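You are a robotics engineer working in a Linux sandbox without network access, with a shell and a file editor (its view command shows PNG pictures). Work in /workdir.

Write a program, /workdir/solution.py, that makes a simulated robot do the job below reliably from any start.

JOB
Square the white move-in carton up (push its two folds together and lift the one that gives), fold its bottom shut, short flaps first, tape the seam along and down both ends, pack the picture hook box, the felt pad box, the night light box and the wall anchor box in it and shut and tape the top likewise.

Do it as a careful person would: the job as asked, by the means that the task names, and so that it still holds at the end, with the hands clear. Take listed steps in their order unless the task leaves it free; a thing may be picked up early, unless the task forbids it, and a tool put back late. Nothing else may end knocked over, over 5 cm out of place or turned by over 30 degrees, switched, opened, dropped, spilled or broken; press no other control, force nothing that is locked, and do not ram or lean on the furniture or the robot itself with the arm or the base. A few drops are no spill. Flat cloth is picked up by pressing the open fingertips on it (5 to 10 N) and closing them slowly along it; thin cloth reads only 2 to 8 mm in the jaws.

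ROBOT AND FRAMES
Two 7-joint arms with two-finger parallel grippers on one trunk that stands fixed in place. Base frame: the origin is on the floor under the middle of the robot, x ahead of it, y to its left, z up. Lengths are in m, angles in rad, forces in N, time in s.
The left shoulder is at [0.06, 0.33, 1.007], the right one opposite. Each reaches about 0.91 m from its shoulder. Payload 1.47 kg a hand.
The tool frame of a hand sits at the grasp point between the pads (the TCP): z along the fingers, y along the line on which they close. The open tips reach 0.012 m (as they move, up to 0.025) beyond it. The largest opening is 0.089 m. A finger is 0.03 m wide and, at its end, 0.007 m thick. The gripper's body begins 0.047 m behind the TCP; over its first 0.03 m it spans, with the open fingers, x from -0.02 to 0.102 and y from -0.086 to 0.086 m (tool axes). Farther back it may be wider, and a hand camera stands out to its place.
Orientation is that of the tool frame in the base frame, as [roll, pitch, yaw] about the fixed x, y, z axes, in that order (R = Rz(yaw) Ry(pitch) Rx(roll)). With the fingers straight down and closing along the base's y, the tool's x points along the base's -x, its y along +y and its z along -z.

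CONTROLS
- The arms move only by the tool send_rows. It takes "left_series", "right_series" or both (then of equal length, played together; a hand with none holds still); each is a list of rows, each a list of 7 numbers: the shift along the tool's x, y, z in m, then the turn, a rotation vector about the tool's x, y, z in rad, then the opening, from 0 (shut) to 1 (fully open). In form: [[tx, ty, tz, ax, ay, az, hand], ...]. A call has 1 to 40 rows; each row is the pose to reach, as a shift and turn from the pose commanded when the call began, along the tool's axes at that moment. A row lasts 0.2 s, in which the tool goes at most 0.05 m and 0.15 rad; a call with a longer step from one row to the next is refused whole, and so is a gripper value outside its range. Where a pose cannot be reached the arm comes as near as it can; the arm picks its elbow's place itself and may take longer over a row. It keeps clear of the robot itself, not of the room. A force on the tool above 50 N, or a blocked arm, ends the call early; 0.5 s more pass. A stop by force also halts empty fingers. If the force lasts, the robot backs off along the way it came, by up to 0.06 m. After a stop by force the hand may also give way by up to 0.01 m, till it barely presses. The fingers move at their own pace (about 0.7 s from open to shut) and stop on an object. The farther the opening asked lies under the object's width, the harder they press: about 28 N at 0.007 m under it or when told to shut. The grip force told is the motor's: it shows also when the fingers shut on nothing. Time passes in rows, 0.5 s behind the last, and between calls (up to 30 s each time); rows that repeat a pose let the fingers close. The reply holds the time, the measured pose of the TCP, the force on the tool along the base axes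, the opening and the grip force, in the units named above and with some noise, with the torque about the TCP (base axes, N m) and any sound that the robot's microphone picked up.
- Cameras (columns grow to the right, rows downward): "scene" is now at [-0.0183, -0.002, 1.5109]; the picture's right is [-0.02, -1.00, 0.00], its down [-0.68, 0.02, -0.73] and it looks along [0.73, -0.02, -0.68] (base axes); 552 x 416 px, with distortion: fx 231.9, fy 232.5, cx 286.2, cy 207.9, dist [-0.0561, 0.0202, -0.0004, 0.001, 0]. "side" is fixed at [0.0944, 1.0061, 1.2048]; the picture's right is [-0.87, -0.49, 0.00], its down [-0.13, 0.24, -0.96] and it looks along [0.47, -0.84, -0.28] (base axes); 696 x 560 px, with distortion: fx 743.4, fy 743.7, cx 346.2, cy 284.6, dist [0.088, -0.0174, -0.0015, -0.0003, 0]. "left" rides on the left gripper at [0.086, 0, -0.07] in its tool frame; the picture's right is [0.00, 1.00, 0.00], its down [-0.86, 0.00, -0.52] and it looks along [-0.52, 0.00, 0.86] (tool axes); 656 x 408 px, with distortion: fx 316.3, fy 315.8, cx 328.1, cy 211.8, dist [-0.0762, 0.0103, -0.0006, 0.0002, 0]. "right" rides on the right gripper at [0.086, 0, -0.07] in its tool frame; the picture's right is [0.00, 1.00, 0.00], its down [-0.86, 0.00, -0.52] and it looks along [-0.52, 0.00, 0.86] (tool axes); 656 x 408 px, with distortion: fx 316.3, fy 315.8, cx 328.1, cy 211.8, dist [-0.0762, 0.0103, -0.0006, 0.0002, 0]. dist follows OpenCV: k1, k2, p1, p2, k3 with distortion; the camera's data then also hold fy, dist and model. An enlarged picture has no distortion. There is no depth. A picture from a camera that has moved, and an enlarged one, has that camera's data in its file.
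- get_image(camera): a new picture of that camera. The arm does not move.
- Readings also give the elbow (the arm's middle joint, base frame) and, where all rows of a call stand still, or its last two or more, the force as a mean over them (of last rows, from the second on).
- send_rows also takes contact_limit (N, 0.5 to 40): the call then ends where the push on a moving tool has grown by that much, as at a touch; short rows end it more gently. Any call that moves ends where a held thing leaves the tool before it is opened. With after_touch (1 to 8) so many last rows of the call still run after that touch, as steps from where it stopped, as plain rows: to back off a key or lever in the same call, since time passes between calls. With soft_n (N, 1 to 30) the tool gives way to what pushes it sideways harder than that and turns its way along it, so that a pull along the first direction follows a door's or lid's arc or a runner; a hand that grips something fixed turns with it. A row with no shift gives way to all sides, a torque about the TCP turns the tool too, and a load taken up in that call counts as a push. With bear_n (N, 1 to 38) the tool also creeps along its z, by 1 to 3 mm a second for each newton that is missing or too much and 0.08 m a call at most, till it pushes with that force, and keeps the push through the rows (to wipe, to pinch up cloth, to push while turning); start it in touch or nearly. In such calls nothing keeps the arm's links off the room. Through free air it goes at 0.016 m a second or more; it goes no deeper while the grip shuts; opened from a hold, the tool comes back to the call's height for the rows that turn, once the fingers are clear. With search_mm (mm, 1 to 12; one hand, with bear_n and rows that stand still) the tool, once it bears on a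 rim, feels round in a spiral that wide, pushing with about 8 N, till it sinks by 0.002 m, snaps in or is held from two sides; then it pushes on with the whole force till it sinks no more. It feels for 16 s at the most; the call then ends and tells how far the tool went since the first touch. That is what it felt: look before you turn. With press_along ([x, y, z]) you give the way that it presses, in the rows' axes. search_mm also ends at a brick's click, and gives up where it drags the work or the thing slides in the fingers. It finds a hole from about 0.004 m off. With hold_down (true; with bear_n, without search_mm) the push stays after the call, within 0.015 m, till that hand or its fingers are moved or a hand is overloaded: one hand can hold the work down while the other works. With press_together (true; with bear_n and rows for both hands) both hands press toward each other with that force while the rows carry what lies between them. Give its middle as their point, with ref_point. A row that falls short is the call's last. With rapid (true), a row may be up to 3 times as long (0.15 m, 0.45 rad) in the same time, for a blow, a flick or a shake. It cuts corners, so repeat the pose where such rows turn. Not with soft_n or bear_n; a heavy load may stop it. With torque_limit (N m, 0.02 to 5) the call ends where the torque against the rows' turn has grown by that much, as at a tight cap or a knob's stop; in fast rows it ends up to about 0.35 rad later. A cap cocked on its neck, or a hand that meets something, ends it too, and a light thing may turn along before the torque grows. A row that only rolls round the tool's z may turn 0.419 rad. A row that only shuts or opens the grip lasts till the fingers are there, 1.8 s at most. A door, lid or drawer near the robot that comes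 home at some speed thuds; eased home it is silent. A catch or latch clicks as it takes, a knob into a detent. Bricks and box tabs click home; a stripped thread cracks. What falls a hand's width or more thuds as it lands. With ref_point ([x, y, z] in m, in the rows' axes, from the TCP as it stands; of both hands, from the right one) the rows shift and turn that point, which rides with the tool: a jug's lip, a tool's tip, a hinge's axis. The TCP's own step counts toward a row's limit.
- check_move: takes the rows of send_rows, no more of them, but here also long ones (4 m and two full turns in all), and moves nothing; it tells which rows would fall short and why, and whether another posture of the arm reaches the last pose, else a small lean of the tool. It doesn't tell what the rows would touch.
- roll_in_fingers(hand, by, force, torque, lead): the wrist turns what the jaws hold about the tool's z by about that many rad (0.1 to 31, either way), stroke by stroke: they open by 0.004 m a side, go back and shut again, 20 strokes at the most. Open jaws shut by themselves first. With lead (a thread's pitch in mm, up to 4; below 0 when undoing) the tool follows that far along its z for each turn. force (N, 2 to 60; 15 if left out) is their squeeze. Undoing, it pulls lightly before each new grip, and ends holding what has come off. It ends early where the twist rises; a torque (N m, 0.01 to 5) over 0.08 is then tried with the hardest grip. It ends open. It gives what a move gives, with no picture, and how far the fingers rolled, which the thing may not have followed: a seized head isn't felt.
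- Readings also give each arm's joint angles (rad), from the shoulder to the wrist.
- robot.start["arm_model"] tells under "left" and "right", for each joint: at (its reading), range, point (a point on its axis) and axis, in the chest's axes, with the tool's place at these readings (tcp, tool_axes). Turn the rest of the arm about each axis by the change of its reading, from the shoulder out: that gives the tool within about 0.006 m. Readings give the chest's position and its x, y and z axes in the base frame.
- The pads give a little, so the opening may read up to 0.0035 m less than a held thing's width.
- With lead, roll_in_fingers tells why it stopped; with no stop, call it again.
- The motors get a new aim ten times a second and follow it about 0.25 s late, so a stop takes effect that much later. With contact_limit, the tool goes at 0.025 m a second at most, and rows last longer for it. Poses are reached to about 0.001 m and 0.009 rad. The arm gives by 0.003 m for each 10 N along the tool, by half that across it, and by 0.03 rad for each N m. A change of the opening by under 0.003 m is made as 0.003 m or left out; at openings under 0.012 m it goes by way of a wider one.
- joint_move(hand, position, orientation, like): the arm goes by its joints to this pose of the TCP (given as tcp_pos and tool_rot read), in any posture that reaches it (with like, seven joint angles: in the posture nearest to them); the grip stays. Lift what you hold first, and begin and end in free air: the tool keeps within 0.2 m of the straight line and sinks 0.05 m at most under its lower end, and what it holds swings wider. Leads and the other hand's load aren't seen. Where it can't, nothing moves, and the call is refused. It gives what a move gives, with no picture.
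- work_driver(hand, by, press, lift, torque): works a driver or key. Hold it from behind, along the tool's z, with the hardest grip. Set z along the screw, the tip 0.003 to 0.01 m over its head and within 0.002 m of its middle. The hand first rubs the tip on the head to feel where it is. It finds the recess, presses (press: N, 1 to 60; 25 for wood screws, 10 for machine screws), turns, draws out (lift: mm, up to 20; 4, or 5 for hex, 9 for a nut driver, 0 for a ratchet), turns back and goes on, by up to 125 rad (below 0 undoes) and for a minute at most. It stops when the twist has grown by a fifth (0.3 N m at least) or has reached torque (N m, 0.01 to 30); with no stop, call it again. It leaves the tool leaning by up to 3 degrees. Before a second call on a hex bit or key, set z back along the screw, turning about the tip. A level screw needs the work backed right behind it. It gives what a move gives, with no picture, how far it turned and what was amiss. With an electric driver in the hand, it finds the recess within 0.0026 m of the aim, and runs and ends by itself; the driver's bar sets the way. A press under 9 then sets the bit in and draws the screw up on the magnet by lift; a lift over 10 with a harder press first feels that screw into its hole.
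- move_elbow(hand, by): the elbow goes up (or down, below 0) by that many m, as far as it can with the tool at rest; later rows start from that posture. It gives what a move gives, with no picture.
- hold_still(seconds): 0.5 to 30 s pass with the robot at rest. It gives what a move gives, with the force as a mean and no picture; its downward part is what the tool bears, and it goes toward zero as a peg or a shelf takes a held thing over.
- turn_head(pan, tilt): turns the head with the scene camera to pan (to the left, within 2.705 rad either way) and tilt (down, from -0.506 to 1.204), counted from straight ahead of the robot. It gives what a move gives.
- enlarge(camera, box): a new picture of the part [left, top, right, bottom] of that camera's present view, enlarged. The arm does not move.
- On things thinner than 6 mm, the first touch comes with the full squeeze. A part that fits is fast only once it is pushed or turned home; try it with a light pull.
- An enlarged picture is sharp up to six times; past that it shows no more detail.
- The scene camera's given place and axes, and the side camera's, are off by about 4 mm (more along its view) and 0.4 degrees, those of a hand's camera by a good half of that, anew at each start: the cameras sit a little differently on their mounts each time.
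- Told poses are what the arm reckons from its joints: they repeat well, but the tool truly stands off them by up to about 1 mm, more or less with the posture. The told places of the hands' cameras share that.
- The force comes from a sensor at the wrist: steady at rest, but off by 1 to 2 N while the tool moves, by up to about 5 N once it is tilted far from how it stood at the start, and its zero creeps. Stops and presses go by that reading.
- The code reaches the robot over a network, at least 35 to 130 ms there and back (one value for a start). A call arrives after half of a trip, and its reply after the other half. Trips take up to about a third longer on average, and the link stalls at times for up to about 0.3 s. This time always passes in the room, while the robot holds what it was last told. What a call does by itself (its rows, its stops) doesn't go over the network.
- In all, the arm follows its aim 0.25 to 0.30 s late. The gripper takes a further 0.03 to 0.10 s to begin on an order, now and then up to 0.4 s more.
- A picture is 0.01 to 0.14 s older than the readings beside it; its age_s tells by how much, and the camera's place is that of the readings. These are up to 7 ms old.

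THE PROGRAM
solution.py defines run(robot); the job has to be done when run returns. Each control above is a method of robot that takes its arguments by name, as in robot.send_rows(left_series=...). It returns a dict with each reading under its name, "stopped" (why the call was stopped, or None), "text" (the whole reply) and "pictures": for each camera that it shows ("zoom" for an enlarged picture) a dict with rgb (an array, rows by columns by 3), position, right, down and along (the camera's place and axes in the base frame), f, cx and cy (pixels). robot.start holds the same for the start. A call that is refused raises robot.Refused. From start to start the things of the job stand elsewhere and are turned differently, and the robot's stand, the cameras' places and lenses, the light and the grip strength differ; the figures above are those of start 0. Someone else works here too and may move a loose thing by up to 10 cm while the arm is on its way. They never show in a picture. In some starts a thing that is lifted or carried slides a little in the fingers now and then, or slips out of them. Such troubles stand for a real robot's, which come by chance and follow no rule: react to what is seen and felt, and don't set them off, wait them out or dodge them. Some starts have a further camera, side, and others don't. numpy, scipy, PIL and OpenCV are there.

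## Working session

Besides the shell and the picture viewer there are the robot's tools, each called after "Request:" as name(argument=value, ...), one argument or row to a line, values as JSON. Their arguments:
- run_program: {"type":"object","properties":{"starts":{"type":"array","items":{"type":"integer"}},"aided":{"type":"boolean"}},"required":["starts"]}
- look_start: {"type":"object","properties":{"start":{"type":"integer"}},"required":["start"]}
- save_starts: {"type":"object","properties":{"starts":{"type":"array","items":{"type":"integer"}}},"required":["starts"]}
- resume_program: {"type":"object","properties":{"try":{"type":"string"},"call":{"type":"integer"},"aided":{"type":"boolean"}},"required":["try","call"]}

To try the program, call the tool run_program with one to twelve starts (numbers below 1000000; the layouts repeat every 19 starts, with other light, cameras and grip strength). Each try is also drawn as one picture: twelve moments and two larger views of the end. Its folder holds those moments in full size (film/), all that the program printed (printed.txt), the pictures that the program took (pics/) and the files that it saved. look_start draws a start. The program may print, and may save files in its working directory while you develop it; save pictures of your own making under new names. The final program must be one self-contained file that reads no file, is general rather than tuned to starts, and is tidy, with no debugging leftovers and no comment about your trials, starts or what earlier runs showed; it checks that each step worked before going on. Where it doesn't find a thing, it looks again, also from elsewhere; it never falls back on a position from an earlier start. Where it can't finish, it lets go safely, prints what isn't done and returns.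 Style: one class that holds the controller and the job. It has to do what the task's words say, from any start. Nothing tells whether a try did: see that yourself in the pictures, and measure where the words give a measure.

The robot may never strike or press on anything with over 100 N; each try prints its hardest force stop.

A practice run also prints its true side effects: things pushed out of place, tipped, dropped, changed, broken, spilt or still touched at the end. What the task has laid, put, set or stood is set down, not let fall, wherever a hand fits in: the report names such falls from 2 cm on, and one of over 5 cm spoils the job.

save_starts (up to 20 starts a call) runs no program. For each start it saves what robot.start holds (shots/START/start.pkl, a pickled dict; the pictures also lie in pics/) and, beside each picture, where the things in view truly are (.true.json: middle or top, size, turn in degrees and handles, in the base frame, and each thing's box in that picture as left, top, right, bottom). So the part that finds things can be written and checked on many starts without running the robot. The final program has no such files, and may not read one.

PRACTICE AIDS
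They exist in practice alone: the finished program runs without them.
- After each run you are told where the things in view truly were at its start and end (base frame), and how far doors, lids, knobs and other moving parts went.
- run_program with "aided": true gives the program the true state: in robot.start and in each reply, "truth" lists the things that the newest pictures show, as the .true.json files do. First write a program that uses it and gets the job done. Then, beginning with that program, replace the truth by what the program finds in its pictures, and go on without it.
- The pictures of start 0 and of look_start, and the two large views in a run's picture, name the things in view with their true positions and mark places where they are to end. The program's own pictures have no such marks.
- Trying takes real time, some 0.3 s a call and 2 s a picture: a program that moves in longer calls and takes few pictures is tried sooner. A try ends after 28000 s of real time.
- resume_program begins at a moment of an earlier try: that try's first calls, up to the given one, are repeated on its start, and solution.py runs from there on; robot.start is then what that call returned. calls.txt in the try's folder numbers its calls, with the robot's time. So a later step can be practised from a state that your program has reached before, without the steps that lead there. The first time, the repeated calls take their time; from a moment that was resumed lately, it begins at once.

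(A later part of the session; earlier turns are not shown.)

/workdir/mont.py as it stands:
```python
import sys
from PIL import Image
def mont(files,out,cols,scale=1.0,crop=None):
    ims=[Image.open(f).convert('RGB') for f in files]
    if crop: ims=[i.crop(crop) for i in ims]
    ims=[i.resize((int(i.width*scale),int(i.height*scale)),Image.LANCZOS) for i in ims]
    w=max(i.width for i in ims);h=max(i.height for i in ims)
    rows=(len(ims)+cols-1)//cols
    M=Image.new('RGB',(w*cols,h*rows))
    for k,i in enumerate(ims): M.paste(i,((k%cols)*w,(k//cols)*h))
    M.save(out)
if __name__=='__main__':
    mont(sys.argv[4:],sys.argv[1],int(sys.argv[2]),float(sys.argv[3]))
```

```bash
cd /workdir; sed -n 1,420p src/d_job.py
```

```text
    # Squaring the carton up

    def survey(self):
        self.park(*HANDS, height=1.0)
        self.call("turn_head", pan=-0.12, tilt=0.87)
        self.look_around()
        self.carton = self.calibrate(self.find_flat())
        self.gun = self.find_gun()
        self.gun_hold = upright_hold(self.gun)
        self.map_table(self.carton)

    def calibrate(self, flat):
        """Correct the scene camera by the hand camera's nearer view of the flat carton."""
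        for _ in range(3):
            self.travel({"right": Pose(point(flat, z=0.98) - 0.05 * AHEAD, leaning(-AHEAD, 20, AHEAD), OPEN)}, 1.0)
            picture = self.picture("get_image", camera="right")
            near, seen = max((fit_edges(magnified(picture, scale), FLAT_EDGES, flat, 0.035, 4)
                              for scale in LENS_DOUBT), key=lambda fit: fit[1])
            self.park("right", height=1.0)
            before, flat = flat, self.fit_flat(flat)
            if seen > 0.6 and apart(flat, before) < 0.004:
                self.correct_sight(point(flat, z=FLAT_TOP), point(near, z=FLAT_TOP))
                return near
        raise Trouble("the cameras do not agree on the flat carton")

    def hover(self, stances, height, find):
        """Look at the carton, bring the hands to their stances over it and see that it is still there."""
        before, loaded = None, {hand: self.aim[hand] for hand in HANDS if self.held[hand]}
        for _ in range(4):
            self.park(*(hand for hand in HANDS if hand not in loaded), height=height)
            place = find()
            self.travel(stances(place), height)
            if self.stays_put() or (before and apart(before, place) < 0.004):
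                return place
            before = place
            if loaded:
                self.travel(loaded, height)
        raise Trouble("the carton does not stay in its place")

    @staticmethod
    def squaring_hands(flat):
        """The hand that stops the one fold and the hand that lifts the other."""
        return HANDS if sin(flat.yaw) < 0 else HANDS[::-1]

    @staticmethod
    def stopping(flat, angle, squeeze):
        """Shut fingers against the fold that stays down; they lean away as the wall comes up."""
        way = heading(flat.yaw)
        lean, rise = np.interp(angle, [45, 75, 100], [15, 42, 50]), np.interp(angle, [45, 80, 100], [0, 0.032, 0.045])
        edge = point(flat, -FLAT[0] / 2, z=TABLE + CARD + rise) - 0.02 * crosswise(flat)
        edge += way * (squeeze + rise * math.tan(math.radians(90 - max(angle, 45))))
        return tips_at(edge - 0.007 * (way * cos(lean) + UP * sin(lean)), leaning(-way, lean, crosswise(flat)))

    @staticmethod
    def lifting(flat, angle, squeeze):
        """Open fingers astride the fold that gives, on its arc."""
        way, gap, lean = heading(flat.yaw), 0.05, 20
        fold = point(flat, (LENGTH - WIDTH) / 2 + WIDTH * cos(angle), z=TABLE + CARD + WIDTH * sin(angle))
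        drop = np.interp(angle, [25, 70, 85, 100], [-0.0008, 0.0135, 0.0135, 0.017])
        slope = min(sin(lean) / cos(lean), cos(angle) / sin(angle))
        edge = fold - 0.02 * crosswise(flat) - UP * drop + way * (CARD * sin(angle) - max(drop, 0.0) * slope)
        edge -= squeeze * (way * cos(min(angle, 45)) + UP * sin(min(angle, 45)) * (angle > 10))
        return tips_at(edge - (way * cos(lean) - UP * sin(lean)) * gap / 2, leaning(way, lean, crosswise(flat)), gap)

    @staticmethod
    def dragging(flat, height):
        """Both open fingertips over the level part of the top layer, so that they hold its turn."""
        return tips_at(point(flat, 0.025, z=FLAT_TOP + height), leaning(-crosswise(flat), 8, crosswise(flat)), OPEN)

    def flat_spot(self, flat):
        """Where the flat carton leaves room for a hand at each fold."""
        stop, lifter = self.squaring_hands(flat)
        body = patch(-FLAT[0] / 2, FLAT[0] / 2, -FLAT[1] / 2, FLAT[1] / 2)
        near = 0.02 * np.sign(sin(flat.yaw))
        zones = np.vstack([body, patch(-FLAT[0] / 2 - 0.04, -FLAT[0] / 2, -FLAT[1] / 2, FLAT[1] / 2),
                           patch(FLAT[0] / 2, FLAT[0] / 2 + 0.065, near - 0.02, near + 0.02)])

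        def poses(place):
            return [(stop, self.stopping(place, 2, -0.015)), (lifter, self.lifting(place, 2, -0.015)),
                    (lifter, self.lifting(place, 110, 0.0)), (lifter, self.lifting(place, 133, 0.0)),
                    *self.clamp(self.lying(place), LENGTH, TABLE + 0.1, 60 if stop == "left" else -30).items()]

        foot = patch(-FLAT[0] / 2 - 0.02, 0.1, -0.05, 0.05)
        return self.best_spot(flat, [flat.yaw], zones, foot, poses, body)

    def make_room(self):
        """Press on the flat carton and slide it clear of its neighbours."""
        for near_enough in (0.012, 0.012, 0.022, 0.022, 0.032):
            spot = self.flat_spot(self.carton)
            if apart(self.carton, spot) < near_enough:
                return
            self.travel({"right": self.dragging(self.carton, 0.1)}, 0.95)
            flat = self.fit_flat(self.carton)
            if apart(flat, self.carton) < 0.02:
                self.go("right", self.dragging(flat, 0.015))
                self.tare("right")
                if not self.touch("right", -0.03 * UP):
                    raise Trouble("the flat carton is not under the hand")
                self.hold_down("right", 7.0, give=0.0004)
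                self.nudge("right", point(spot) - point(flat))
                self.nudge("right", 0.02 * UP)
                flat = flat._replace(x=spot.x, y=spot.y)
            self.park("right", height=0.95)
            self.carton = self.fit_flat(flat)
        raise Trouble("the flat carton does not slide clear")

    def square_up(self):
        """Square the carton, and again from where it has sunk to if it does not stay up."""
        for _ in range(4):
            angle = self.find_tube()
            if angle > 70:
                self.bottom_near = self.squaring_hands(self.carton)[0] == "left"
                return
            if angle == 2:
                self.carton = self.fit_flat(self.carton)
                self.make_room()
            self.lift_fold(self.carton, angle)
        raise Trouble("the carton does not stay square")

    def lift_fold(self, flat, start):
        """Push the folds together, lift the one that gives and bend the creases past square."""
        stop, lifter = self.squaring_hands(flat)
        way = heading(flat.yaw)
        stances = {stop: self.stopping(flat, 2, -0.014), lifter: self.lifting(flat, 2, -0.014)}
        self.travel({hand: shifted(pose, 0.17 * UP) for hand, pose in stances.items()}, 0.96)
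        if start == 2 and apart(self.fit_flat(flat), flat) > 0.008:
            raise Trouble("the flat carton has been moved")
        self.move({hand: [shifted(pose, 0.008 * UP)] for hand, pose in stances.items()})
        self.tare(*HANDS)
        errors = {}
        for hand, pose in stances.items():
            self.touch(hand, -0.022 * UP)
            error = self.pose(hand).at[2] - touching(TABLE * UP, UP, pose.axes, pose.gap).at[2]
            errors[hand] = UP * error * (abs(error) < 0.003)
            self.nudge(hand, 0.003 * UP)

        def play(steps, speed):
            """Steps are the lifter's angle, the stop's angle and the squeeze; returns the push on the fold."""
            self.move({stop: [shifted(self.stopping(flat, at, squeeze), errors[stop]) for _, at, squeeze in steps],
                       lifter: [shifted(self.lifting(flat, at, squeeze), errors[lifter]) for at, _, squeeze in steps]},
                      speed)
            return -self.force(lifter) @ way

        angle = max(start, 30)
        play([(start, start, squeeze) for squeeze in (-0.014, 0.0, 0.007)], SLOW)
        push = play([(at, at, 0.007) for at in np.linspace(start, angle, 15)], EASY)
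        while start == 2:       # It rises as one plate, under a growing push, until its creases give.
            angle += 5
            before, push = push, play([(angle, min(angle, 45), 0.007)], EASY)
            if push < before + 0.8:
                break
            if push > 32 or angle > 55:
                play([(at, min(at, 45), 0.007) for at in np.linspace(angle, 2, 15)] + [(2, 2, -0.014)], EASY)
                raise Trouble("the fold does not give")
        play([(at, at, np.interp(at, [angle, angle + 15], [0.007, 0.0])) for at in np.linspace(angle, 103, 18)], EASY)
        arc = [within_reach(lifter, self.lifting(flat, at, 0.0), 0.005) for at in (96, 106, 111, 118, 125, 131, 135)]
        retreat = [self.aim[stop]]
        while len(retreat) < len(arc):
            retreat.append(within_reach(stop, shifted(retreat[-1], (UP - way) * 0.04)))
        self.move({stop: retreat[1:], lifter: arc[1:]}, EASY)
        self.wait(12)
        self.go(lifter, *arc[::-1], shifted(self.lifting(flat, 88, -0.01), 0.04 * UP), speed=EASY)
        self.nudge(lifter, 0.06 * UP + 0.12 * way, FAST)

    # Turning it over

    @staticmethod
    def lying(flat, angle=90):
        """The middle of the squared carton, with its yaw from left to right."""
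        return Place(*point(flat, (cos(angle) - 1) * WIDTH / 2)[:2], wrap(flat.yaw + 90, 180) - 90)

    @staticmethod
    def clamp(place, span, z, pitch, squeeze=0.0):
        """The hands on two opposite walls: the left is a pivot, the right's two fingers do the turning."""
        way = heading(place.yaw)
        wrist = UP * cos(pitch) - heading(place.yaw + 90) * sin(pitch)
        pivot, turner = leaning(-way, 28, -way), frame(-way * sin(26) - wrist * cos(26), way)
        middle, half = point(place, z=z), (span + 2 * CARD) / 2 - squeeze
        return {"left": tips_at(middle - way * half + 0.012 * pivot[:, 0], pivot),
                "right": tips_at(middle + way * half + 0.012 * turner[:, 0], turner, 0.06)}

    def roll(self, find, end, span, heights, pitches):
        """Clamp the carton between the hands, lift it, give it a quarter turn and set it down."""
        def play(steps, speed):
            poses = [self.clamp(place, span, z, pitch, squeeze) for place, z, pitch, squeeze in steps]
            self.move({hand: [pose[hand] for pose in poses] for hand in HANDS}, speed)

        def clamped():
            return min(abs(self.force(hand) @ heading(start.yaw)) for hand in HANDS) > 4.0

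        (low, high, rest), (first, last) = heights, pitches
        start = self.hover(lambda place: self.clamp(place, span, low + 0.17, np.clip(first, 0, 45), -0.035),
                           low + 0.19, find)
        astride = self.clamp(start, span, low + 0.1, first, -0.03)
        self.move({hand: [within_reach(hand, astride[hand])] for hand in HANDS})
        play([(start, low, first, -0.025)], FAST)
        self.tare(*HANDS)
        play([(start, low, first, 0.008)], 0.006)
        if not clamped():
            raise Trouble("the carton is not between the hands")
        play([(start, high, first, 0.008)] + [(between(start, end, share), high, first + (last - first) * share, 0.008)
                                              for share in np.linspace(0, 1, 10)[1:]], 0.02)
        if not clamped():
            raise Trouble("the carton has left the hands")
        play([(end, rest + 0.01, last, 0.008)], EASY)
        play([(end, rest, last, 0.008), (end, rest, last, -0.004), (end, rest, last, -0.025)], SLOW)
        above = self.clamp(end, span, rest + 0.17, np.clip(last, 0, 45), -0.04)
        self.move({hand: [shifted(self.aim[hand], 0.03 * UP), within_reach(hand, above[hand])] for hand in HANDS})

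    def taping_needs(self, place, middle):
        """The poses of the taping that stretch and fold the arms the most."""
        top = middle + HEIGHT / 2
        beside = shifted(self.taping(place, 0.144, TABLE + 0.055, 0), 0.11 * heading(place.yaw - 90))
        return [("left", self.holding_strip(place, top)), ("left", self.holding_seam(place, top)), ("right", beside),
                ("right", self.taping(place, 0.138, top - 0.05, 0)),
                ("right", self.taping(place, -0.135, top, NEAR_LEAN))]

    def work_spot(self, middle):
        """Where both hands can shut and tape the carton whose walls have their middle at this height.

        The best place for the taping alone, close to that, is noted as well.
        """
        def needs(place):
            needed = [*self.taping_needs(place, middle), ("left", self.folding_long("left", place, middle, 85)),
                      *self.clamp(place._replace(yaw=place.yaw - 90), WIDTH, middle, -30).items()]
            if middle == UPRIGHT:
                return needed + [("left", self.packing(place, box, *step))
                                 for box in BOXES[:2] for step in ((0.0,), (0.175, 12))]
            return needed + [("left", self.beside_long("left", place, middle)),
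                             *((hand, self.folding_short(hand, place, middle, angle))
                               for hand in HANDS for angle in (0, 110))]

        foot = patch(-LENGTH / 2, LENGTH / 2, -WIDTH / 2, WIDTH / 2)
        hands = (patch(-0.08, 0.08, 0.0, WIDTH / 2 + 0.055) if middle == UPRIGHT
                 else patch(-0.03, 0.03, -WIDTH / 2 - 0.055, WIDTH / 2 + 0.055))
        taping = np.vstack([foot, patch(0.0, LENGTH / 2 + 0.09, -0.03, 0.03)])
        gun = joined(self.taping(Place(0.0, 0.0, 0.0), -0.135, middle + HEIGHT / 2, NEAR_LEAN), inverse(self.gun_hold))
        search = partial(self.best_spot, yaws=range(-22, 3, 4), foot=foot * 0.85, butt=gun.at + gun.axes @ GUN_BUTT)
        spot = search(Place(0.63, -0.15, -14), zones=np.vstack([taping, hands]), poses=needs)
        self.taping_spot = search(spot, zones=taping, poses=partial(self.taping_needs, middle=middle))
        return spot

    @staticmethod
    def pinching(hand, place, middle, depth, gap, angle=0.0):
        """A hand astride the rim of the long flap on its side, which is bent outward by this angle."""
        way, outward = heading(place.yaw), heading(place.yaw + 90) * SIDES[hand]
        flap, skew = UP * cos(angle) + outward * sin(angle), 0.45 if hand == "left" else 0.0
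        hinge = point(place, z=middle + HEIGHT / 2) + outward * WIDTH / 2
        return tips_at(hinge + flap * (FLAP - depth), frame(way * skew - flap, way), gap)

    def stand_up(self):
        """Roll the squared carton onto its top flaps."""
        def find():
            angle = self.find_tube()
            return self.lying(self.carton, angle)

        def poses(place):
            return [*self.clamp(place, LENGTH, ON_FLAPS + 0.035, 30 - first).items(),
                    ("right", self.pinching("right", place, ON_FLAPS, 0.0, 0.0))]

        spot, first = self.work_spot(ON_FLAPS), 60 if self.bottom_near else -30
        zones = np.array([heading(angle) * 0.135 for angle in range(0, 360, 15)])
        foot = patch(-LENGTH / 2, LENGTH / 2, -WIDTH / 2, WIDTH / 2)
        end = self.best_spot(spot._replace(yaw=-80), range(-100, -69, 5), zones, foot, poses)
        self.roll(find, end, LENGTH, (TABLE + (WIDTH + CARD) / 2, 0.902, ON_FLAPS), (first, 30 - first))
        self.carton = end

    def swing_round(self):
        """Take the carton by a flap and slide it round until its seam points at the robot."""
        def pinching(place, depth, gap):
            return self.pinching("right", place, ON_FLAPS, depth, gap)

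        spot = self.work_spot(ON_FLAPS)
        for _ in range(3):
            start = self.hover(lambda place: {"right": pinching(place, -0.03, 0.04)}, 1.05, self.find_open_tube)
            self.go("right", pinching(start, -0.02, 0.04), pinching(start, 0.025, 0.04), speed=EASY)
            if self.grip("right", 0.0) > 0.002:
                self.go("right", *(pinching(between(start, spot, share), 0.025, 0.0)
                                   for share in np.linspace(0, 1, 9)[1:]), speed=0.008, turn=0.05)
                self.carton = spot
            self.grip("right", 0.03)
            self.nudge("right", 0.06 * UP)
            self.park("right")
            self.find_open_tube()
            if apart(self.carton, spot) < 0.02 and abs(self.carton.yaw - spot.yaw) < 5:
                return
        raise Trouble("the carton does not slide round")

    def turn_upright(self):
        """Two quarter turns, by way of standing on an end."""
        def find():
            self.find_shape({self.middle: standing(ON_FLAPS, SHUT) if self.middle == ON_FLAPS else ENDWISE})
            return self.carton._replace(yaw=self.carton.yaw - 90)

        spot = self.work_spot(UPRIGHT)
        for low, high, rest in ((ON_FLAPS, 0.92, ON_END), (ON_END, 0.878, UPRIGHT)):
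            if self.middle == low:
                self.roll(find, spot._replace(yaw=spot.yaw - 90), WIDTH, (low, high, rest), (60, -30))
                self.middle, self.carton = rest, spot

    # Folding the flaps

    @staticmethod
    def on_flap(hinge, outward, angle, radius, off, axes, side=1):
        """Shut fingers on the outer face (side -1: the inner) of a flap that is folded in by this angle."""
        normal = (outward * cos(angle) + UP * sin(angle)) * side
        return touching(hinge + radius * (UP * cos(angle) - outward * sin(angle)) + normal * (CARD / 2 + off),
                        normal, axes)

    def folding_short(self, hand, place, middle, angle, radius=0.05, off=0.0):
        """The right hand takes the far short flap, the left hand the near one."""
        sign, leans = (1, [-0.25, 0.03, 0.03]) if hand == "right" else (-1, [0.35, 0.35, 0.1])
        lean = np.interp(angle, [20, 80, 150], leans)
        outward = heading(place.yaw) * sign
        axes = frame(-UP - outward * lean + heading(place.yaw + 90) * sign * 0.13, outward)
        hinge = point(place, sign * LENGTH / 2, 0.0, middle + SHORT_HINGE)
        return self.on_flap(hinge, outward, angle, radius, off, axes)

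    def folding_long(self, hand, place, middle, angle, radius=0.05, off=0.0, along=0.0):
        lean, back = (26.5, 0.4) if hand == "left" else (np.clip(12 - angle, 26.5, 45), 0.0)
        outward = heading(place.yaw + 90) * SIDES[hand]
        hinge = point(place, along, SIDES[hand] * WIDTH / 2, middle + HEIGHT / 2)
        axes = frame(-UP * cos(lean) - outward * sin(lean) + back * heading(place.yaw), outward)
        return self.on_flap(hinge, outward, angle, radius, off, axes)

    def beside_long(self, hand, place, middle, height=0.0):
        """A hand outside the long flap on its side, however far that is spread."""
        step = (0, 0.03, 0.075) if middle == ON_FLAPS else (SPREAD[hand], 0.1 if hand == "right" else 0.07, 0.01)
        return shifted(self.folding_long(hand, place, middle, *step), height * UP)

    @staticmethod
    def holding_short(place, along, z, gap=OPEN):
        """The right hand with its fingertips in line with the seam, out of the left long flap's way."""
        outward = heading(place.yaw - 90)
        return touching(point(place, along, -0.038, z), UP, leaning(outward, 12, outward), gap)

    @staticmethod
    def holding_seam(place, z):
        """Open jaws with a fingertip on each long flap, near the end where the tape comes last."""
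        way = heading(place.yaw)
        return touching(point(place, -0.05, 0.0, z), UP, leaning(-way, 28, way), 0.06)

    @staticmethod
    def holding_strip(place, z):
        """Shut fingers on the left long flap, out of the gun's way."""
        return touching(point(place, -0.02, 0.058, z), UP, leaning(heading(place.yaw + 90), 35, heading(place.yaw)))

    def fold_short_flaps(self):
        """Bend the bottom's short flaps in turn; the idle hand keeps the carton from sliding."""
        def poses(hand, *steps):
            return [self.folding_short(hand, self.carton, ON_FLAPS, *step) for step in steps]

        self.hover(lambda place: {hand: self.folding_short(hand, place, ON_FLAPS, 0, 0.11, 0.014) for hand in HANDS},
                   ON_FLAPS + 0.18, lambda: self.find_carton(ON_FLAPS, ALL_UP, LONG_UP, shears=(-8, -4, 0, 4, 8)))
        for hand, idle in (HANDS[::-1], HANDS):
            self.move({hand: poses(hand, (0, 0.055, 0.014)), idle: poses(idle, (0, -0.008, 0.014))}, 0.02)
            self.tare(hand)
            self.move({hand: poses(hand, (0, 0.055)), idle: poses(idle, (0, -0.008))}, SLOW)
            self.go(hand, *poses(hand, *((angle, 0.052) for angle in np.linspace(10, 110, 11))), speed=0.008)
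            self.dwell(hand, 6)
            self.go(hand, *poses(hand, *((angle,) for angle in np.linspace(110, 45, 5)), (25, 0.06, 0.01)), speed=EASY)
            self.move({hand: poses(hand, (0, 0.055, 0.014)), idle: poses(idle, (0, -0.008, 0.014))}, 0.02)
        self.move({hand: [within_reach(hand, poses(hand, (0, 0.11, 0.014))[0])] for hand in HANDS})

    def dwell(self, hand, seconds):
        """Hold a flap bent, so that its crease sets, and feel that it pushes back."""
        self.wait(seconds)
        if np.linalg.norm(self.force(hand)) < 1.0:
            raise Trouble("a flap has slipped from under the finger")

    def crease_short_flaps(self):
        """Press both short flaps so far into the empty carton that they spring back no higher than its rim."""
        def play(steps, speed):
            self.move({hand: [self.folding_short(hand, self.carton, ON_FLAPS, *step) for step in steps]
                       for hand in HANDS}, speed)

        self.hover(lambda place: {hand: self.folding_short(hand, place, ON_FLAPS, 0, 0.11, 0.014) for hand in HANDS},
                   ON_FLAPS + 0.16, lambda: self.find_carton(ON_FLAPS, LONG_UP))
        play([(20, 0.1), (50, 0.052)], 0.02)
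        play([(angle, 0.052) for angle in np.linspace(60, 156, 10)], 0.008)
        self.wait(10)
        play([(angle,) for angle in np.linspace(156, 70, 6)] + [(20, 0.1)], EASY)

    def pin_short_flaps(self):
        """Fold the top's near flap, then the far one with jaws so wide that they end up holding both down."""
        def near(place, angle, radius=0.046, off=0.0):
            outward = -heading(place.yaw)
            hinge = point(place, -LENGTH / 2, 0.028, UPRIGHT + SHORT_HINGE)
            axes = leaning(outward, np.interp(angle, [0, 65], [18, 38]), outward)
            return self.on_flap(hinge, outward, angle, radius, off, axes)

        def far(angle, radius=0.064, off=0.0):
            off += CARD / 2
            return self.holding_short(place, (LENGTH - OPEN) / 2 - radius * sin(angle) + off * cos(angle),
                                      UPRIGHT + SHORT_HINGE + radius * cos(angle) + off * sin(angle))

        stack = FLOOR + BOXES[0].height + BOXES[2].height
        place = self.hover(lambda place: {"left": shifted(near(place, 0, 0.11, 0.03), 0.06 * heading(place.yaw + 90)),
                                          "right": self.holding_short(place, 0.05, UPRIGHT + 0.17, 0.0)},
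                           UPRIGHT + 0.2, lambda: self.find_carton(UPRIGHT, SHORT_UP, *SHORT_SPRUNG))
        self.tare(*HANDS)
        if self.flaps[1] == 0:
            self.go("right", self.holding_short(place, 0.05, stack + 0.015, 0.0), speed=0.025)
            self.go("right", self.holding_short(place, 0.05, stack + 0.002, 0.0), speed=SLOW)
            self.hold_down("right", 10.0, 0.0004)
        self.go("left", near(place, 0, 0.055, 0.02), speed=0.02)
        self.go("left", *(near(place, angle) for angle in range(0, 101, 10)), speed=0.008)
        self.dwell("left", 0.5)
        self.press("left", -UP, 11.0, 0.018)
        self.go("right", self.holding_short(place, 0.05, UPRIGHT + 0.17, 0.0), speed=0.03)
        place = self.carton = self.glimpse(standing(UPRIGHT, FAR_UP), 0.03, 7) or place     # The push slides it.
        self.go("right", far(0, 0.11, 0.02), speed=0.03)
        self.grip("right", OPEN)
        self.tare("right")
        self.go("right", far(0, 0.064, 0.02), speed=EASY)
        if self.force("right") @ UP < -3.0:
            raise Trouble("a finger has landed on the far flap's rim")
        self.go("right", *(far(angle) for angle in range(0, 97, 8)), speed=0.008)
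        self.dwell("right", 0.5)
```

```bash
cd /workdir; sed -n 420,840p src/d_job.py; cat src/e_run.py
```

```text
        self.dwell("right", 0.5)
        self.hold_down("right", 13.0, 0.0006, 0.035)
        self.go("left", near(place, 70, 0.046, 0.02), near(place, 0, 0.11, 0.03), speed=0.02)
        outside = shifted(self.beside_long("left", place, UPRIGHT, 0.11), 0.1 * heading(place.yaw + 150))
        self.travel({"left": outside}, 1.0)
        self.go("left", self.beside_long("left", place, UPRIGHT, 0.08))

    def fold_long_flap(self, hand, along):
        def poses(*angles):
            return [self.folding_long(hand, self.carton, self.middle, angle, radius, 0.0, along)
                    for angle, radius in zip(angles, np.interp(angles, [0, 45], [0.062, 0.048]))]

        self.go(hand, self.beside_long(hand, self.carton, self.middle))
        self.tare(hand)
        self.go(hand, *poses(*range(SPREAD[hand], 0, 10) if self.middle == UPRIGHT else (), 0), speed=EASY)
        for angles in ((10, 20), (30, 40), (55, 70, 85, 95)):
            self.go(hand, *poses(*angles), speed=0.008)
            if np.linalg.norm(self.force(hand)) > 22:
                raise Trouble("a long flap catches on the short ones")

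    def fold_long_flaps(self):
        """Fold the long flaps over the short ones and end with the left hand on both."""
        middle, top = self.middle, self.middle + HEIGHT / 2 + CARD / 2
        if middle == UPRIGHT and not self.top_folded:
            self.pin_short_flaps()
        else:
            self.hover(lambda place: {hand: self.beside_long(hand, place, middle, 0.11) for hand in HANDS},
                       middle + 0.18, lambda: self.find_carton(middle, LONG_UP, AJAR, SHUT))
        place = self.carton
        if middle == ON_FLAPS:
            self.go("right", self.folding_long("right", place, middle, 0, -0.008, 0.03))
            self.go("right", self.folding_long("right", place, middle, 0, -0.008), speed=0.008)
        self.fold_long_flap("left", 0.0)
        self.hold_down("left", 18.0)
        if middle == UPRIGHT:
            self.top_folded = True
            self.nudge("right", 0.1 * UP, 0.02)
            self.go("right", self.beside_long("right", place, middle, 0.12))
        self.fold_long_flap("right", 0.05)
        self.go("left", self.folding_long("left", place, middle, 50, 0.06, 0.04), speed=EASY)
        self.travel({"left": self.holding_seam(place, top + 0.075)}, top + 0.1)
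        self.tare("left")
        self.go("left", self.holding_seam(place, top + 0.003), speed=0.008)
        self.hold_down("left", 12.0)
        self.go("right", self.folding_long("right", place, middle, 60, 0.05, 0.05, 0.05),
                self.beside_long("right", place, middle, 0.13))
        self.hold_down("left", 16.0)

    # Packing

    def spread_long_flaps(self):
        """Bend the long flaps outward so that a hand fits in; each holds the carton down for the other."""
        def pinch(depth, gap, angle=0.0):
            return self.pinching("left", self.carton, UPRIGHT, depth, gap, angle)

        def push(angle, radius=0.052, off=0.0):
            outward = heading(self.carton.yaw - 90)
            hinge = point(self.carton, 0.0, -WIDTH / 2, UPRIGHT + HEIGHT / 2)
            return self.on_flap(hinge, outward, -angle, radius, off, leaning(outward, 5 + angle / 8, outward), side=-1)

        self.hover(lambda place: {"left": within_reach("left", pinch(-0.03, 0.04)),
                                  "right": shifted(push(0, 0.12), heading(place.yaw - 90) * 0.1)},
                   0.98, lambda: self.find_carton(UPRIGHT, ALL_UP, SHORT_UP))
        self.go("left", pinch(-0.02, 0.04), pinch(0.035, 0.04), speed=EASY)
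        if self.grip("left", 0.0) < 0.002:
            raise Trouble("the left long flap is not in the jaws")
        self.go("right", push(0, 0.11, 0.012), push(0, 0.055, 0.012), speed=0.02)
        self.tare("right")
        self.go("right", *(push(angle) for angle in np.linspace(0, 112, 13)), speed=0.008)
        self.go("left", *(pinch(0.035, 0.0, angle) for angle in range(10, 61, 10)), speed=EASY, turn=0.07)
        self.dwell("right", 5)
        self.go("left", *(pinch(0.035, 0.0, angle) for angle in (45, 30, 18)), speed=EASY, turn=0.07)
        self.go("right", *(push(angle) for angle in range(100, 39, -15)), push(30, 0.06, 0.01), push(20, 0.11),
                speed=EASY)
        self.grip("left", 0.03)
        self.go("left", pinch(-0.03, 0.03, 18), speed=0.02)
        self.park(*HANDS, height=0.98)

    @staticmethod
    def box_hold(box, turn=0, pitch=BOX_PITCH):
        """The hand on a box, seen from the middle of its underside; turned by 90, it takes the ends."""
        span = box.length if turn % 180 else box.width
        return touching(UP * max(0.003, box.height - 0.026), UP, leaning(-heading(turn), pitch, heading(turn)), span)

    def packing(self, place, box, height, lean=None):
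        """The left hand with a box so high above its place in the carton, as it rests on its near edge."""
        index = BOXES.index(box)
        along, least = STACKS[index % 2]
        lean = max(least, lean or 0)
        axes = frame(UP * cos(lean) - heading(place.yaw) * sin(lean), heading(place.yaw - 90))
        edge = point(place, along, -0.02, FLOOR + sum(under.height for under in BOXES[index % 2:index:2]) + height)
        return joined(Pose(edge + axes[:, 1] * box.width / 2, axes), self.box_hold(box))._replace(gap=None)

    def choose_hold(self, box, place):
        """The hand, turn and pitch to take a box with: those for packing if there is reach and room."""
        def spare(choice):
            pose = joined(lying_pose(place, BOARD), self.box_hold(box, *choice[1:]))
            return min(spare_reach(choice[0], pose), spare_room(self.carton, pose))

        for hands, turns, pitch in ((["left"], (0, 180), BOX_PITCH), (HANDS, (0, 180), 35),
                                    (HANDS, (0, 90, 180, 270), 35), (HANDS, (0, 90, 180, 270), 50)):
            best = max(((hand, turn, pitch) for hand in hands for turn in turns), key=spare)
            if spare(best) > 0.008:
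                return best
        raise Trouble(f"the {box.name} lies out of reach")

    def take_box(self, box):
        """Find a box, look again from above, grip it and lift it; returns the hand and its pitch."""
        for _ in range(4):
            guess = place = self.find_box(box)
            hand, turn, pitch = self.choose_hold(box, place)
            hold = self.box_hold(box, turn, pitch)
            wide = hold._replace(gap=min(OPEN, hold.gap + 0.024))

            def above(height):
                pose = joined(lying_pose(place, BOARD), wide)
                return within_reach(hand, shifted(pose, height * unit(UP - pose.axes[:, 2])))

            self.travel({hand: above(0.12)}, 0.98)
            place, seen = self.fit_box(self.picture("get_image", camera=hand), box, guess, 0.018)
            if seen > 0.75:
                self.go(hand, above(0.04))
                self.tare(hand)
                if not self.touch(hand, above(0.0).at - self.aim[hand].at, 4.0):
                    if abs(self.grip(hand, hold.gap - 0.005) - hold.gap) < 0.004:
                        self.held[hand], self.box_grip, self.last_box = box, hold, box
                        self.correct_sight(point(guess, z=BOARD + box.height), point(place, z=BOARD + box.height))
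                        self.go(hand, *(above(height)._replace(gap=None) for height in (0.04, 0.12)), speed=0.02)
                        return hand, pitch
                self.grip(hand, wide.gap)
                self.go(hand, above(0.12))
            self.park(hand, height=0.98)
        raise Trouble(f"the {box.name} is not to be had")

    def set_down(self, hand, pose):
        """Lower the box that a hand holds until it rests, at about this pose, and open the jaws a little."""
        self.tare(hand)
        rests = (self.send(self.rows({hand: [shifted(pose, 0.012 * UP)]}, 0.005, 0.05), contact_limit=5.0)
                 or self.touch(hand, -0.035 * UP))
        if not rests or self.pose(hand).at[2] > pose.at[2] + 0.024:      # It may have slid down in the jaws.
            raise Trouble(f"the {self.held[hand].name} does not come to rest where it should")
        self.held[hand] = None
        self.grip(hand, min(OPEN, self.pose(hand).gap + 0.0095))

    def put_aside(self, hand):
        """Put the box that a hand holds on a free spot from where the left hand can pack it."""
        def poses(place):
            return [(hand, joined(lying_pose(place, TABLE), self.box_grip)),
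                    ("left", joined(lying_pose(place, TABLE), self.box_hold(self.held[hand])))]

        zones = patch(-0.07, 0.07, -0.07, 0.07)
        spot = self.best_spot(Place(0.55, 0.15, -20), range(-80, 41, 20), zones, zones, poses)
        goal = poses(spot)[0][1]._replace(gap=None)
        self.travel({hand: shifted(goal, 0.06 * UP)}, 0.98)
        self.set_down(hand, goal)
        self.last_box = None
        self.nudge(hand, 0.08 * UP)
        self.park(hand, height=0.98)

    def pack(self, box):
        for _ in range(3):
            self.find_carton(UPRIGHT, SHORT_UP)
            if box == self.last_box and self.lies_inside(box):
                return
            self.map_table()
            hand, pitch = self.take_box(box)
            if pitch == BOX_PITCH:
                break
            self.put_aside(hand)
        else:
            raise Trouble(f"the {box.name} stays out of reach")
        self.go("left", within_reach("left", shifted(self.aim["left"], (0.99 - self.aim["left"].at[2]) * UP)))
        place = self.hover(lambda place: {"left": self.packing(place, box, 0.2, 15)}, 0.99,
                           lambda: self.find_carton(UPRIGHT, SHORT_UP))
        above, inside = (within_reach("left", self.packing(place, box, *step), 0.003) for step in ((0.175, 12), (0.0,)))
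        self.go("left", above)
        self.set_down("left", inside)
        self.nudge("left", 0.04 * UP)
        self.go("left", above, speed=0.025)
        if not self.lies_inside(box):
            raise Trouble(f"the {box.name} does not lie in the carton")

    def lies_inside(self, box):
        """Whether the left hand's camera sees the colour of this box within the carton's walls."""
        self.travel({"left": self.packing(self.carton, box, 0.2, 15)}, 0.99)
        picture = self.picture("get_image", camera="left")
        self.park("left", height=0.99)
        inside = lattice(np.arange(-0.1, 0.1, 0.003), np.arange(-0.065, 0.065, 0.003), FLOOR + 0.05)
        shown = colours(sample(picture["rgb"], project(picture, placed(self.carton, inside))))[box.label]
        return shown.sum() * 0.003 ** 2 > 0.15 * box.length * box.width

    # Taping

    def gripping_gun(self, gun, height, gap, tilt=0.0, pitch=0.0):
        turn = Rotation.from_euler("xy", [tilt, pitch], degrees=True).as_matrix()
        tilted = Pose(GUN_RIM - turn @ GUN_RIM + height * UP, turn)
        return joined(joined(lying_pose(gun), tilted), self.gun_hold)._replace(gap=gap)

    def taping(self, place, along, z, lean):
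        """The hand that has the gun's roller here, with the handle leaning toward the near end."""
        axes = frame(heading(place.yaw - 90), heading(place.yaw) * sin(lean) - UP * cos(lean))
        return joined(Pose(point(place, along, 0.0, z) - axes @ ROLLER, axes), self.gun_hold)

    def take_gun(self):
        for _ in range(3):
            above = joined(lying_pose(self.gun, 0.13), on_gun(20))._replace(gap=0.06)
            self.travel({"right": above}, 1.03)
            gun, seen = fit_edges(self.picture("get_image", camera="right"), GUN_EDGES, self.gun, 0.02, 6)
            if seen > 0.5:
                self.gun_hold = self.first_hold = upright_hold(gun)
                self.go("right", self.gripping_gun(gun, 0.035, 0.06))
                self.tare("right")
                if not self.touch("right", -0.035 * UP, 4.0) and abs(self.grip("right", 0.0) - 0.023) < 0.005:
                    if not self.gun_home:
                        self.correct_sight(point(self.gun, z=ROLL_TOP), point(gun, z=ROLL_TOP))
                    self.gun, self.gun_home, self.first_slip = gun, self.gun_home or gun, self.find_slip()
                    self.held["right"] = GUN
                    return
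                self.grip("right", 0.06)
                self.go("right", within_reach("right", above))
            self.park("right")
            self.gun = self.find_gun()
        raise Trouble("the tape gun is not to be had")

    def gun_way(self, place, along, height, pitch=90, slide=0.0):
        """The gun's way on the table from a place, and on through the air till it hangs beside the carton.

        It is tilted on the table first: lifted level, it would sag in the jaws. With slide it stays down for longer.
        """
        beside = Place(*point(self.carton, along - GUN_RIM[0], -0.08 - GUN_RIM[1])[:2], self.carton.yaw)
        nearer = between(gun_clearing(place), beside, slide)
        low = [self.gripping_gun(between(place, nearer, share), 0.001 * (share > 0), 0.0, tilt)
               for share, tilt in ((0.0, 0), (0.1, 0), (0.7, 0), (0.8, 15), (0.9, 30), (1.0, 45))]
        high = [self.gripping_gun(between(nearer, beside, share), np.interp(share, [0, 1 / 3, 1], [0, 0.055, height]),
                                  0.0, min(90, 45 + pitch * share / 1.2), pitch * share)
                for share in np.linspace(0, 1, 7)[1:]]
        return low, high

    def put_gun_back(self, low, high=()):
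        """Take the gun backward along a way that begins at its home, and let go of it there."""
        self.go("right", *high[::-1], speed=0.025, turn=0.09)
        self.held["right"] = None
        self.go("right", *low[::-1], speed=EASY, turn=0.07)
        self.grip("right", 0.06)
        self.go("right", within_reach("right", shifted(self.aim["right"], 0.12 * UP)))
        self.gun = self.gun_home

    def return_gun(self):
        """From the near wall the gun goes aside and straight down to the table, where a slip does no harm."""
        if self.held["right"]:
            foot = self.middle + HEIGHT / 2 - TAPE_ENDS[self.middle]
            self.put_gun_back(*self.gun_way(self.gun_home, -0.17, foot - TABLE, 72, 0.4))
        self.park(*HANDS)

    def fetch_gun(self):
        """See that the gun lies in its place; if it has slipped out of the hand, bring it back there."""
        for _ in range(7):
            self.gun = self.fit_gun(self.gun_home)
            if self.gun:
                return
            rest, place = self.find_fallen_gun()
            self.gun = self.fit_gun(place) if rest == ON_PLATE else None
            if self.gun and apart(place, self.gun_home) < 0.04 and abs(wrap(place.yaw - self.gun_home.yaw)) < 25:
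                return
            self.shift_gun(rest, self.gun or place)
        raise Trouble("the tape gun does not get back to its place")

    def way_home(self, rest, place, hold):
        """The hand's way with the fallen gun: into the open, round, and then home or over toward its plate.

        It ends early where the arm would not reach or the hand would meet the table.
        """
        def twist(yaw):
            return (yaw + bearing(hold.axes[:, 0]) - LEAST_TWIST["right"]) % 360

        clearing = gun_clearing(self.gun_home)
        place = place._replace(yaw=clearing.yaw + twist(place.yaw) - twist(clearing.yaw))
        stops = [place, clearing._replace(yaw=place.yaw), clearing] + [self.gun_home] * (rest == ON_PLATE)
        guns = [joined(lying_pose(between(start, end, share), 0.001), resting(*rest))
                for start, end in zip(stops, stops[1:]) for share in np.linspace(0, 1, 9)]
        guns += [joined(lying_pose(stops[-1]), resting(*angles)) for angles in np.linspace(rest, GUN_RESTS[rest], 7)]
        poses = (joined(gun, joined(inverse(resting(*rest)), hold)) for gun in guns)
        return list(takewhile(lambda pose: spare_reach("right", pose) > 0.004
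                              and pose.at[2] + (HAND_CORNERS @ pose.axes[2]).min() > TABLE - 0.012, poses))

    def shift_gun(self, rest, place):
        """Take the fallen gun by its handle, clear of the carton, and as far toward its place as that hold allows."""
        def merit(way):
            return min(spare_room(self.carton, way[0]), 0.0) + 0.001 * len(way) if way else -np.inf

        way = max((self.way_home(rest, place, over_handle(rest, *hold)) for hold in HANDLE_HOLDS), key=merit)
        if not way:
            raise Trouble("the tape gun lies out of reach")
        self.travel({"right": shifted(way[0], -0.15 * way[0].axes[:, 2])._replace(gap=0.06)}, 1.03)
        self.go("right", within_reach("right", shifted(way[0], -0.05 * way[0].axes[:, 2]))._replace(gap=0.06),
                speed=EASY)
        self.tare("right")
        if not self.touch("right", way[0].at - self.aim["right"].at, 4.0) and self.grip("right", 0.0) > 0.015:
            self.go("right", *way, speed=EASY, turn=0.07)
        self.grip("right", self.pose("right").gap + 0.016)
        self.go("right", within_reach("right", shifted(self.aim["right"], -0.05 * self.aim["right"].axes[:, 2])),
                speed=EASY)
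        self.park("right")

    def lay_tape(self):
        """Roll the tape up the far wall, along the seam and down the near wall, and cut it.

        Returns the stretches on which no tape was heard to unroll.
        """
        place, way, missed = self.carton, heading(self.carton.yaw), []
        top, end = self.middle + HEIGHT / 2 + CARD / 2, (LENGTH + CARD) / 2 + ROLLER_RADIUS
        foot = top - TAPE_ENDS[self.middle]

        def roll(*steps):
            self.go("right", *(self.taping(place, *step) for step in steps), speed=0.006, turn=0.05)

        def bear(direction, give, least=5.5):
            """Press the roller on; returns where it is aimed for that, along the seam and in height."""
            if not self.press("right", direction, 4.0, 0.035, give, excess=1.0):
                raise Trouble("the gun's roller does not meet the carton")
            for _ in range(3):      # A push across the handle pries the jaws, so the force may level off.
                if self.force("right") @ direction < least:
                    self.nudge("right", direction * 2.5 * give, SLOW)
            gun = joined(self.aim["right"], inverse(self.gun_hold))
            aimed = gun.at + gun.axes @ ROLLER
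            return local(place, aimed)[0], aimed[2]

        def listen(stretch):
            if "rip" not in self.sounds:
                missed.append(stretch)
            self.sounds = self.sounds.replace("rip", "")

        def carry(*poses):
            self.go("right", *poses, speed=0.025, turn=0.09)
            if not self.check_hold():
                raise Trouble("the tape gun has slid too far in the hand")

        low, high = self.gun_way(self.gun, end + 0.02, 0.055)
        carry(*low, *high)
        self.hold_down("left", 16.0)
        carry(self.taping(place, end + 0.014, foot, 0))
        roll((end + 0.01, foot, 0))
        self.tare("right")
        self.sounds = ""
        for height, least in (((foot + top) / 2, 5.5), (top, 4.2)):
            far, _ = bear(-way, 0.0012, least)
            roll((far, height, 0))
        listen("far wall")
        clear = top + ROLLER_RADIUS + 0.006
        roll((far + 0.004, top + 0.007, 0), (far, clear, 0), (far - 0.012, clear, 0))
        for along in (0.08, 0.03):
            _, height = bear(-UP, 0.0005)
            roll((along, height, 0))
        listen("seam")
        self.go("left", shifted(self.aim["left"], 0.03 * UP)._replace(gap=0.07), speed=EASY)
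        self.go("left", self.holding_strip(place, top + 0.03))
        self.tare("left")
        self.go("left", self.holding_strip(place, top), speed=0.008)
        self.hold_down("left", 16.0)
        self.check_hold()
        _, height = bear(-UP, 0.0005)
        near = -end - 0.006
        steep = max(range(NEAR_LEAN, 54, -2),
                    key=lambda lean: min(0.01, spare_reach("right", self.taping(place, near, top, lean))))
        roll((0.025, height, 0), (-0.02, height, 15), (-0.075, height - 0.002, steep))
        _, height = bear(-UP, 0.001)
        roll((near + 0.02, height, steep))
        listen("seam")
        roll((near + 0.008, top + 0.009, steep), (near, top + 0.004, steep), (near, top - 0.006, steep))
        for height, least in zip(np.linspace(top - 0.016, foot, 4), (5.5, 5.0, 4.5, 4.5)):
            near, _ = bear(way, 0.0008, least)
            roll((near, height, steep))
        listen("near wall")
        self.sounds = ""
        for lean in (50, 46, 43, 40, 37):
            if "snap" not in self.sounds:
                roll((near, foot + 0.008, lean))
        roll((near - 0.025, foot, 50))
        if "snap" not in self.sounds:
            raise Trouble("the tape is not cut")
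        self.go("right", self.taping(place, near - 0.04, foot, 22), speed=EASY, turn=0.07)
        return missed

    def check_tape(self):
        """Look whether tape lies along the whole seam and down the near wall."""
        place, top = self.find_carton(self.middle, SHUT), self.middle + HEIGHT / 2 + CARD
        seam = [point(place, along, 0.0, top) for along in np.linspace(-0.1, 0.1, 11)]
        wall = [point(place, -LENGTH / 2 - CARD, 0.0, top - drop) for drop in (0.018, 0.028, 0.038)]
        picture = self.look_at(point(place, z=self.middle), 0.2)
        for name, spots in (("along the seam", seam), ("down the near wall", wall)):
            if colours(sample(picture["rgb"], project(picture, spots)))["orange"].mean() < 0.9:
                raise Trouble(f"the tape does not lie all {name}")

    def bring_in_reach(self):
        """Look at the shut carton; the hand that holds it slides it if the gun would not get round both its ends."""
        for slides_left in (2, 1, 0):
            place = self.carton = self.glimpse(standing(self.middle, SHUT), 0.02, 7) or self.carton
            if not slides_left or min(spare_reach(*need) for need in self.taping_needs(place, self.middle)) > 0.009:
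                return
            hold = joined(inverse(lying_pose(place)), self.aim["left"])
            self.go("left", *(joined(lying_pose(between(place, self.taping_spot, share)), hold)
                              for share in np.linspace(0, 1, 5)[1:]), speed=SLOW, turn=0.03)
            self.carton = self.taping_spot

    def seal(self):
        self.park(*HANDS)
        if self.gun_home:
            self.fetch_gun()
        else:
            self.gun = self.fit_gun(self.gun) or self.find_gun()
        self.fold_long_flaps()
        self.take_gun()
        self.bring_in_reach()
        missed = self.lay_tape()
        self.attempt(self.return_gun)
        if missed:
            raise Trouble(f"no tape has come off on the {missed[0]}")
        self.check_tape()

    # The whole job

    def withdraw(self):
        """Put down what the hands hold, let go of the carton and park."""
        def rise(hand):
            if self.held[hand]:
                raised = shifted(self.aim[hand], max(0.0, self.middle + 0.25 - self.aim[hand].at[2]) * UP)
                self.go(hand, within_reach(hand, raised), speed=0.02)

        def put_down(hand):
            if self.held[hand] == GUN:
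                self.put_gun_back(*self.gun_way(self.gun_home, 0.05, self.middle + 0.11 - TABLE))
            elif self.held[hand]:
                self.put_aside(hand)

        def let_go(hand):
            if not self.held[hand] and not self.parked(hand):
                self.grip(hand, min(OPEN, self.pose(hand).gap + 0.015))
                self.go(hand, within_reach(hand, shifted(self.aim[hand], 0.06 * UP)), speed=EASY)

        def leave(hand):
            if not self.held[hand]:
                self.park(hand)

        for action in (rise, put_down, let_go, leave) * 2:
            for hand in HANDS[::-1]:
                with contextlib.suppress(Trouble, self.robot.Refused):
                    action(hand)

    def attempt(self, step):
        """Do a step; if it fails, let go and begin it anew from what is then seen."""
        for tries_left in range(5, -1, -1):
            try:
                return step()
            except (Trouble, self.robot.Refused) as trouble:
                print(f"Trouble: {trouble}")
                self.withdraw()
                if not tries_left or any(self.held.values()):
                    raise

    def stages(self):
        return [("squaring the carton up", [self.survey, self.square_up]),
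                ("standing it bottom up", [self.stand_up, self.swing_round]),
                ("folding the bottom's short flaps", [self.fold_short_flaps, self.crease_short_flaps]),
                ("shutting and taping the bottom", [self.seal]),
                ("turning the carton upright", [self.fetch_gun, self.turn_upright, self.spread_long_flaps]),
                *((f"packing the {box.name}", [partial(self.pack, box)]) for box in BOXES),
                ("shutting and taping the top", [self.seal]),
                ("putting the tape gun back", [self.fetch_gun])]

    def do_job(self):
        stages = self.stages()
        for index, (_, steps) in enumerate(stages):
            try:
                for step in steps:
                    self.attempt(step)
            except (Trouble, self.robot.Refused):
                print("Not done: " + "; ".join(name for name, _ in stages[index:]) + ".")
                return
        print("The carton is packed and taped.")


def run(robot):
    CartonJob(robot).do_job()
```

```bash
cd /workdir; python3 mont.py v/a.png 3 1.0 runs/096_start140/pics/143_scene.png runs/096_start140/pics/14[2,4,5,6,7]_zoom.png; ls runs/096_start140/pics | sed -n 135,150p
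```

```text
203_zoom.json
203_zoom.png
204_zoom.json
204_zoom.png
206_right.json
206_right.png
208_zoom.json
208_zoom.png
```

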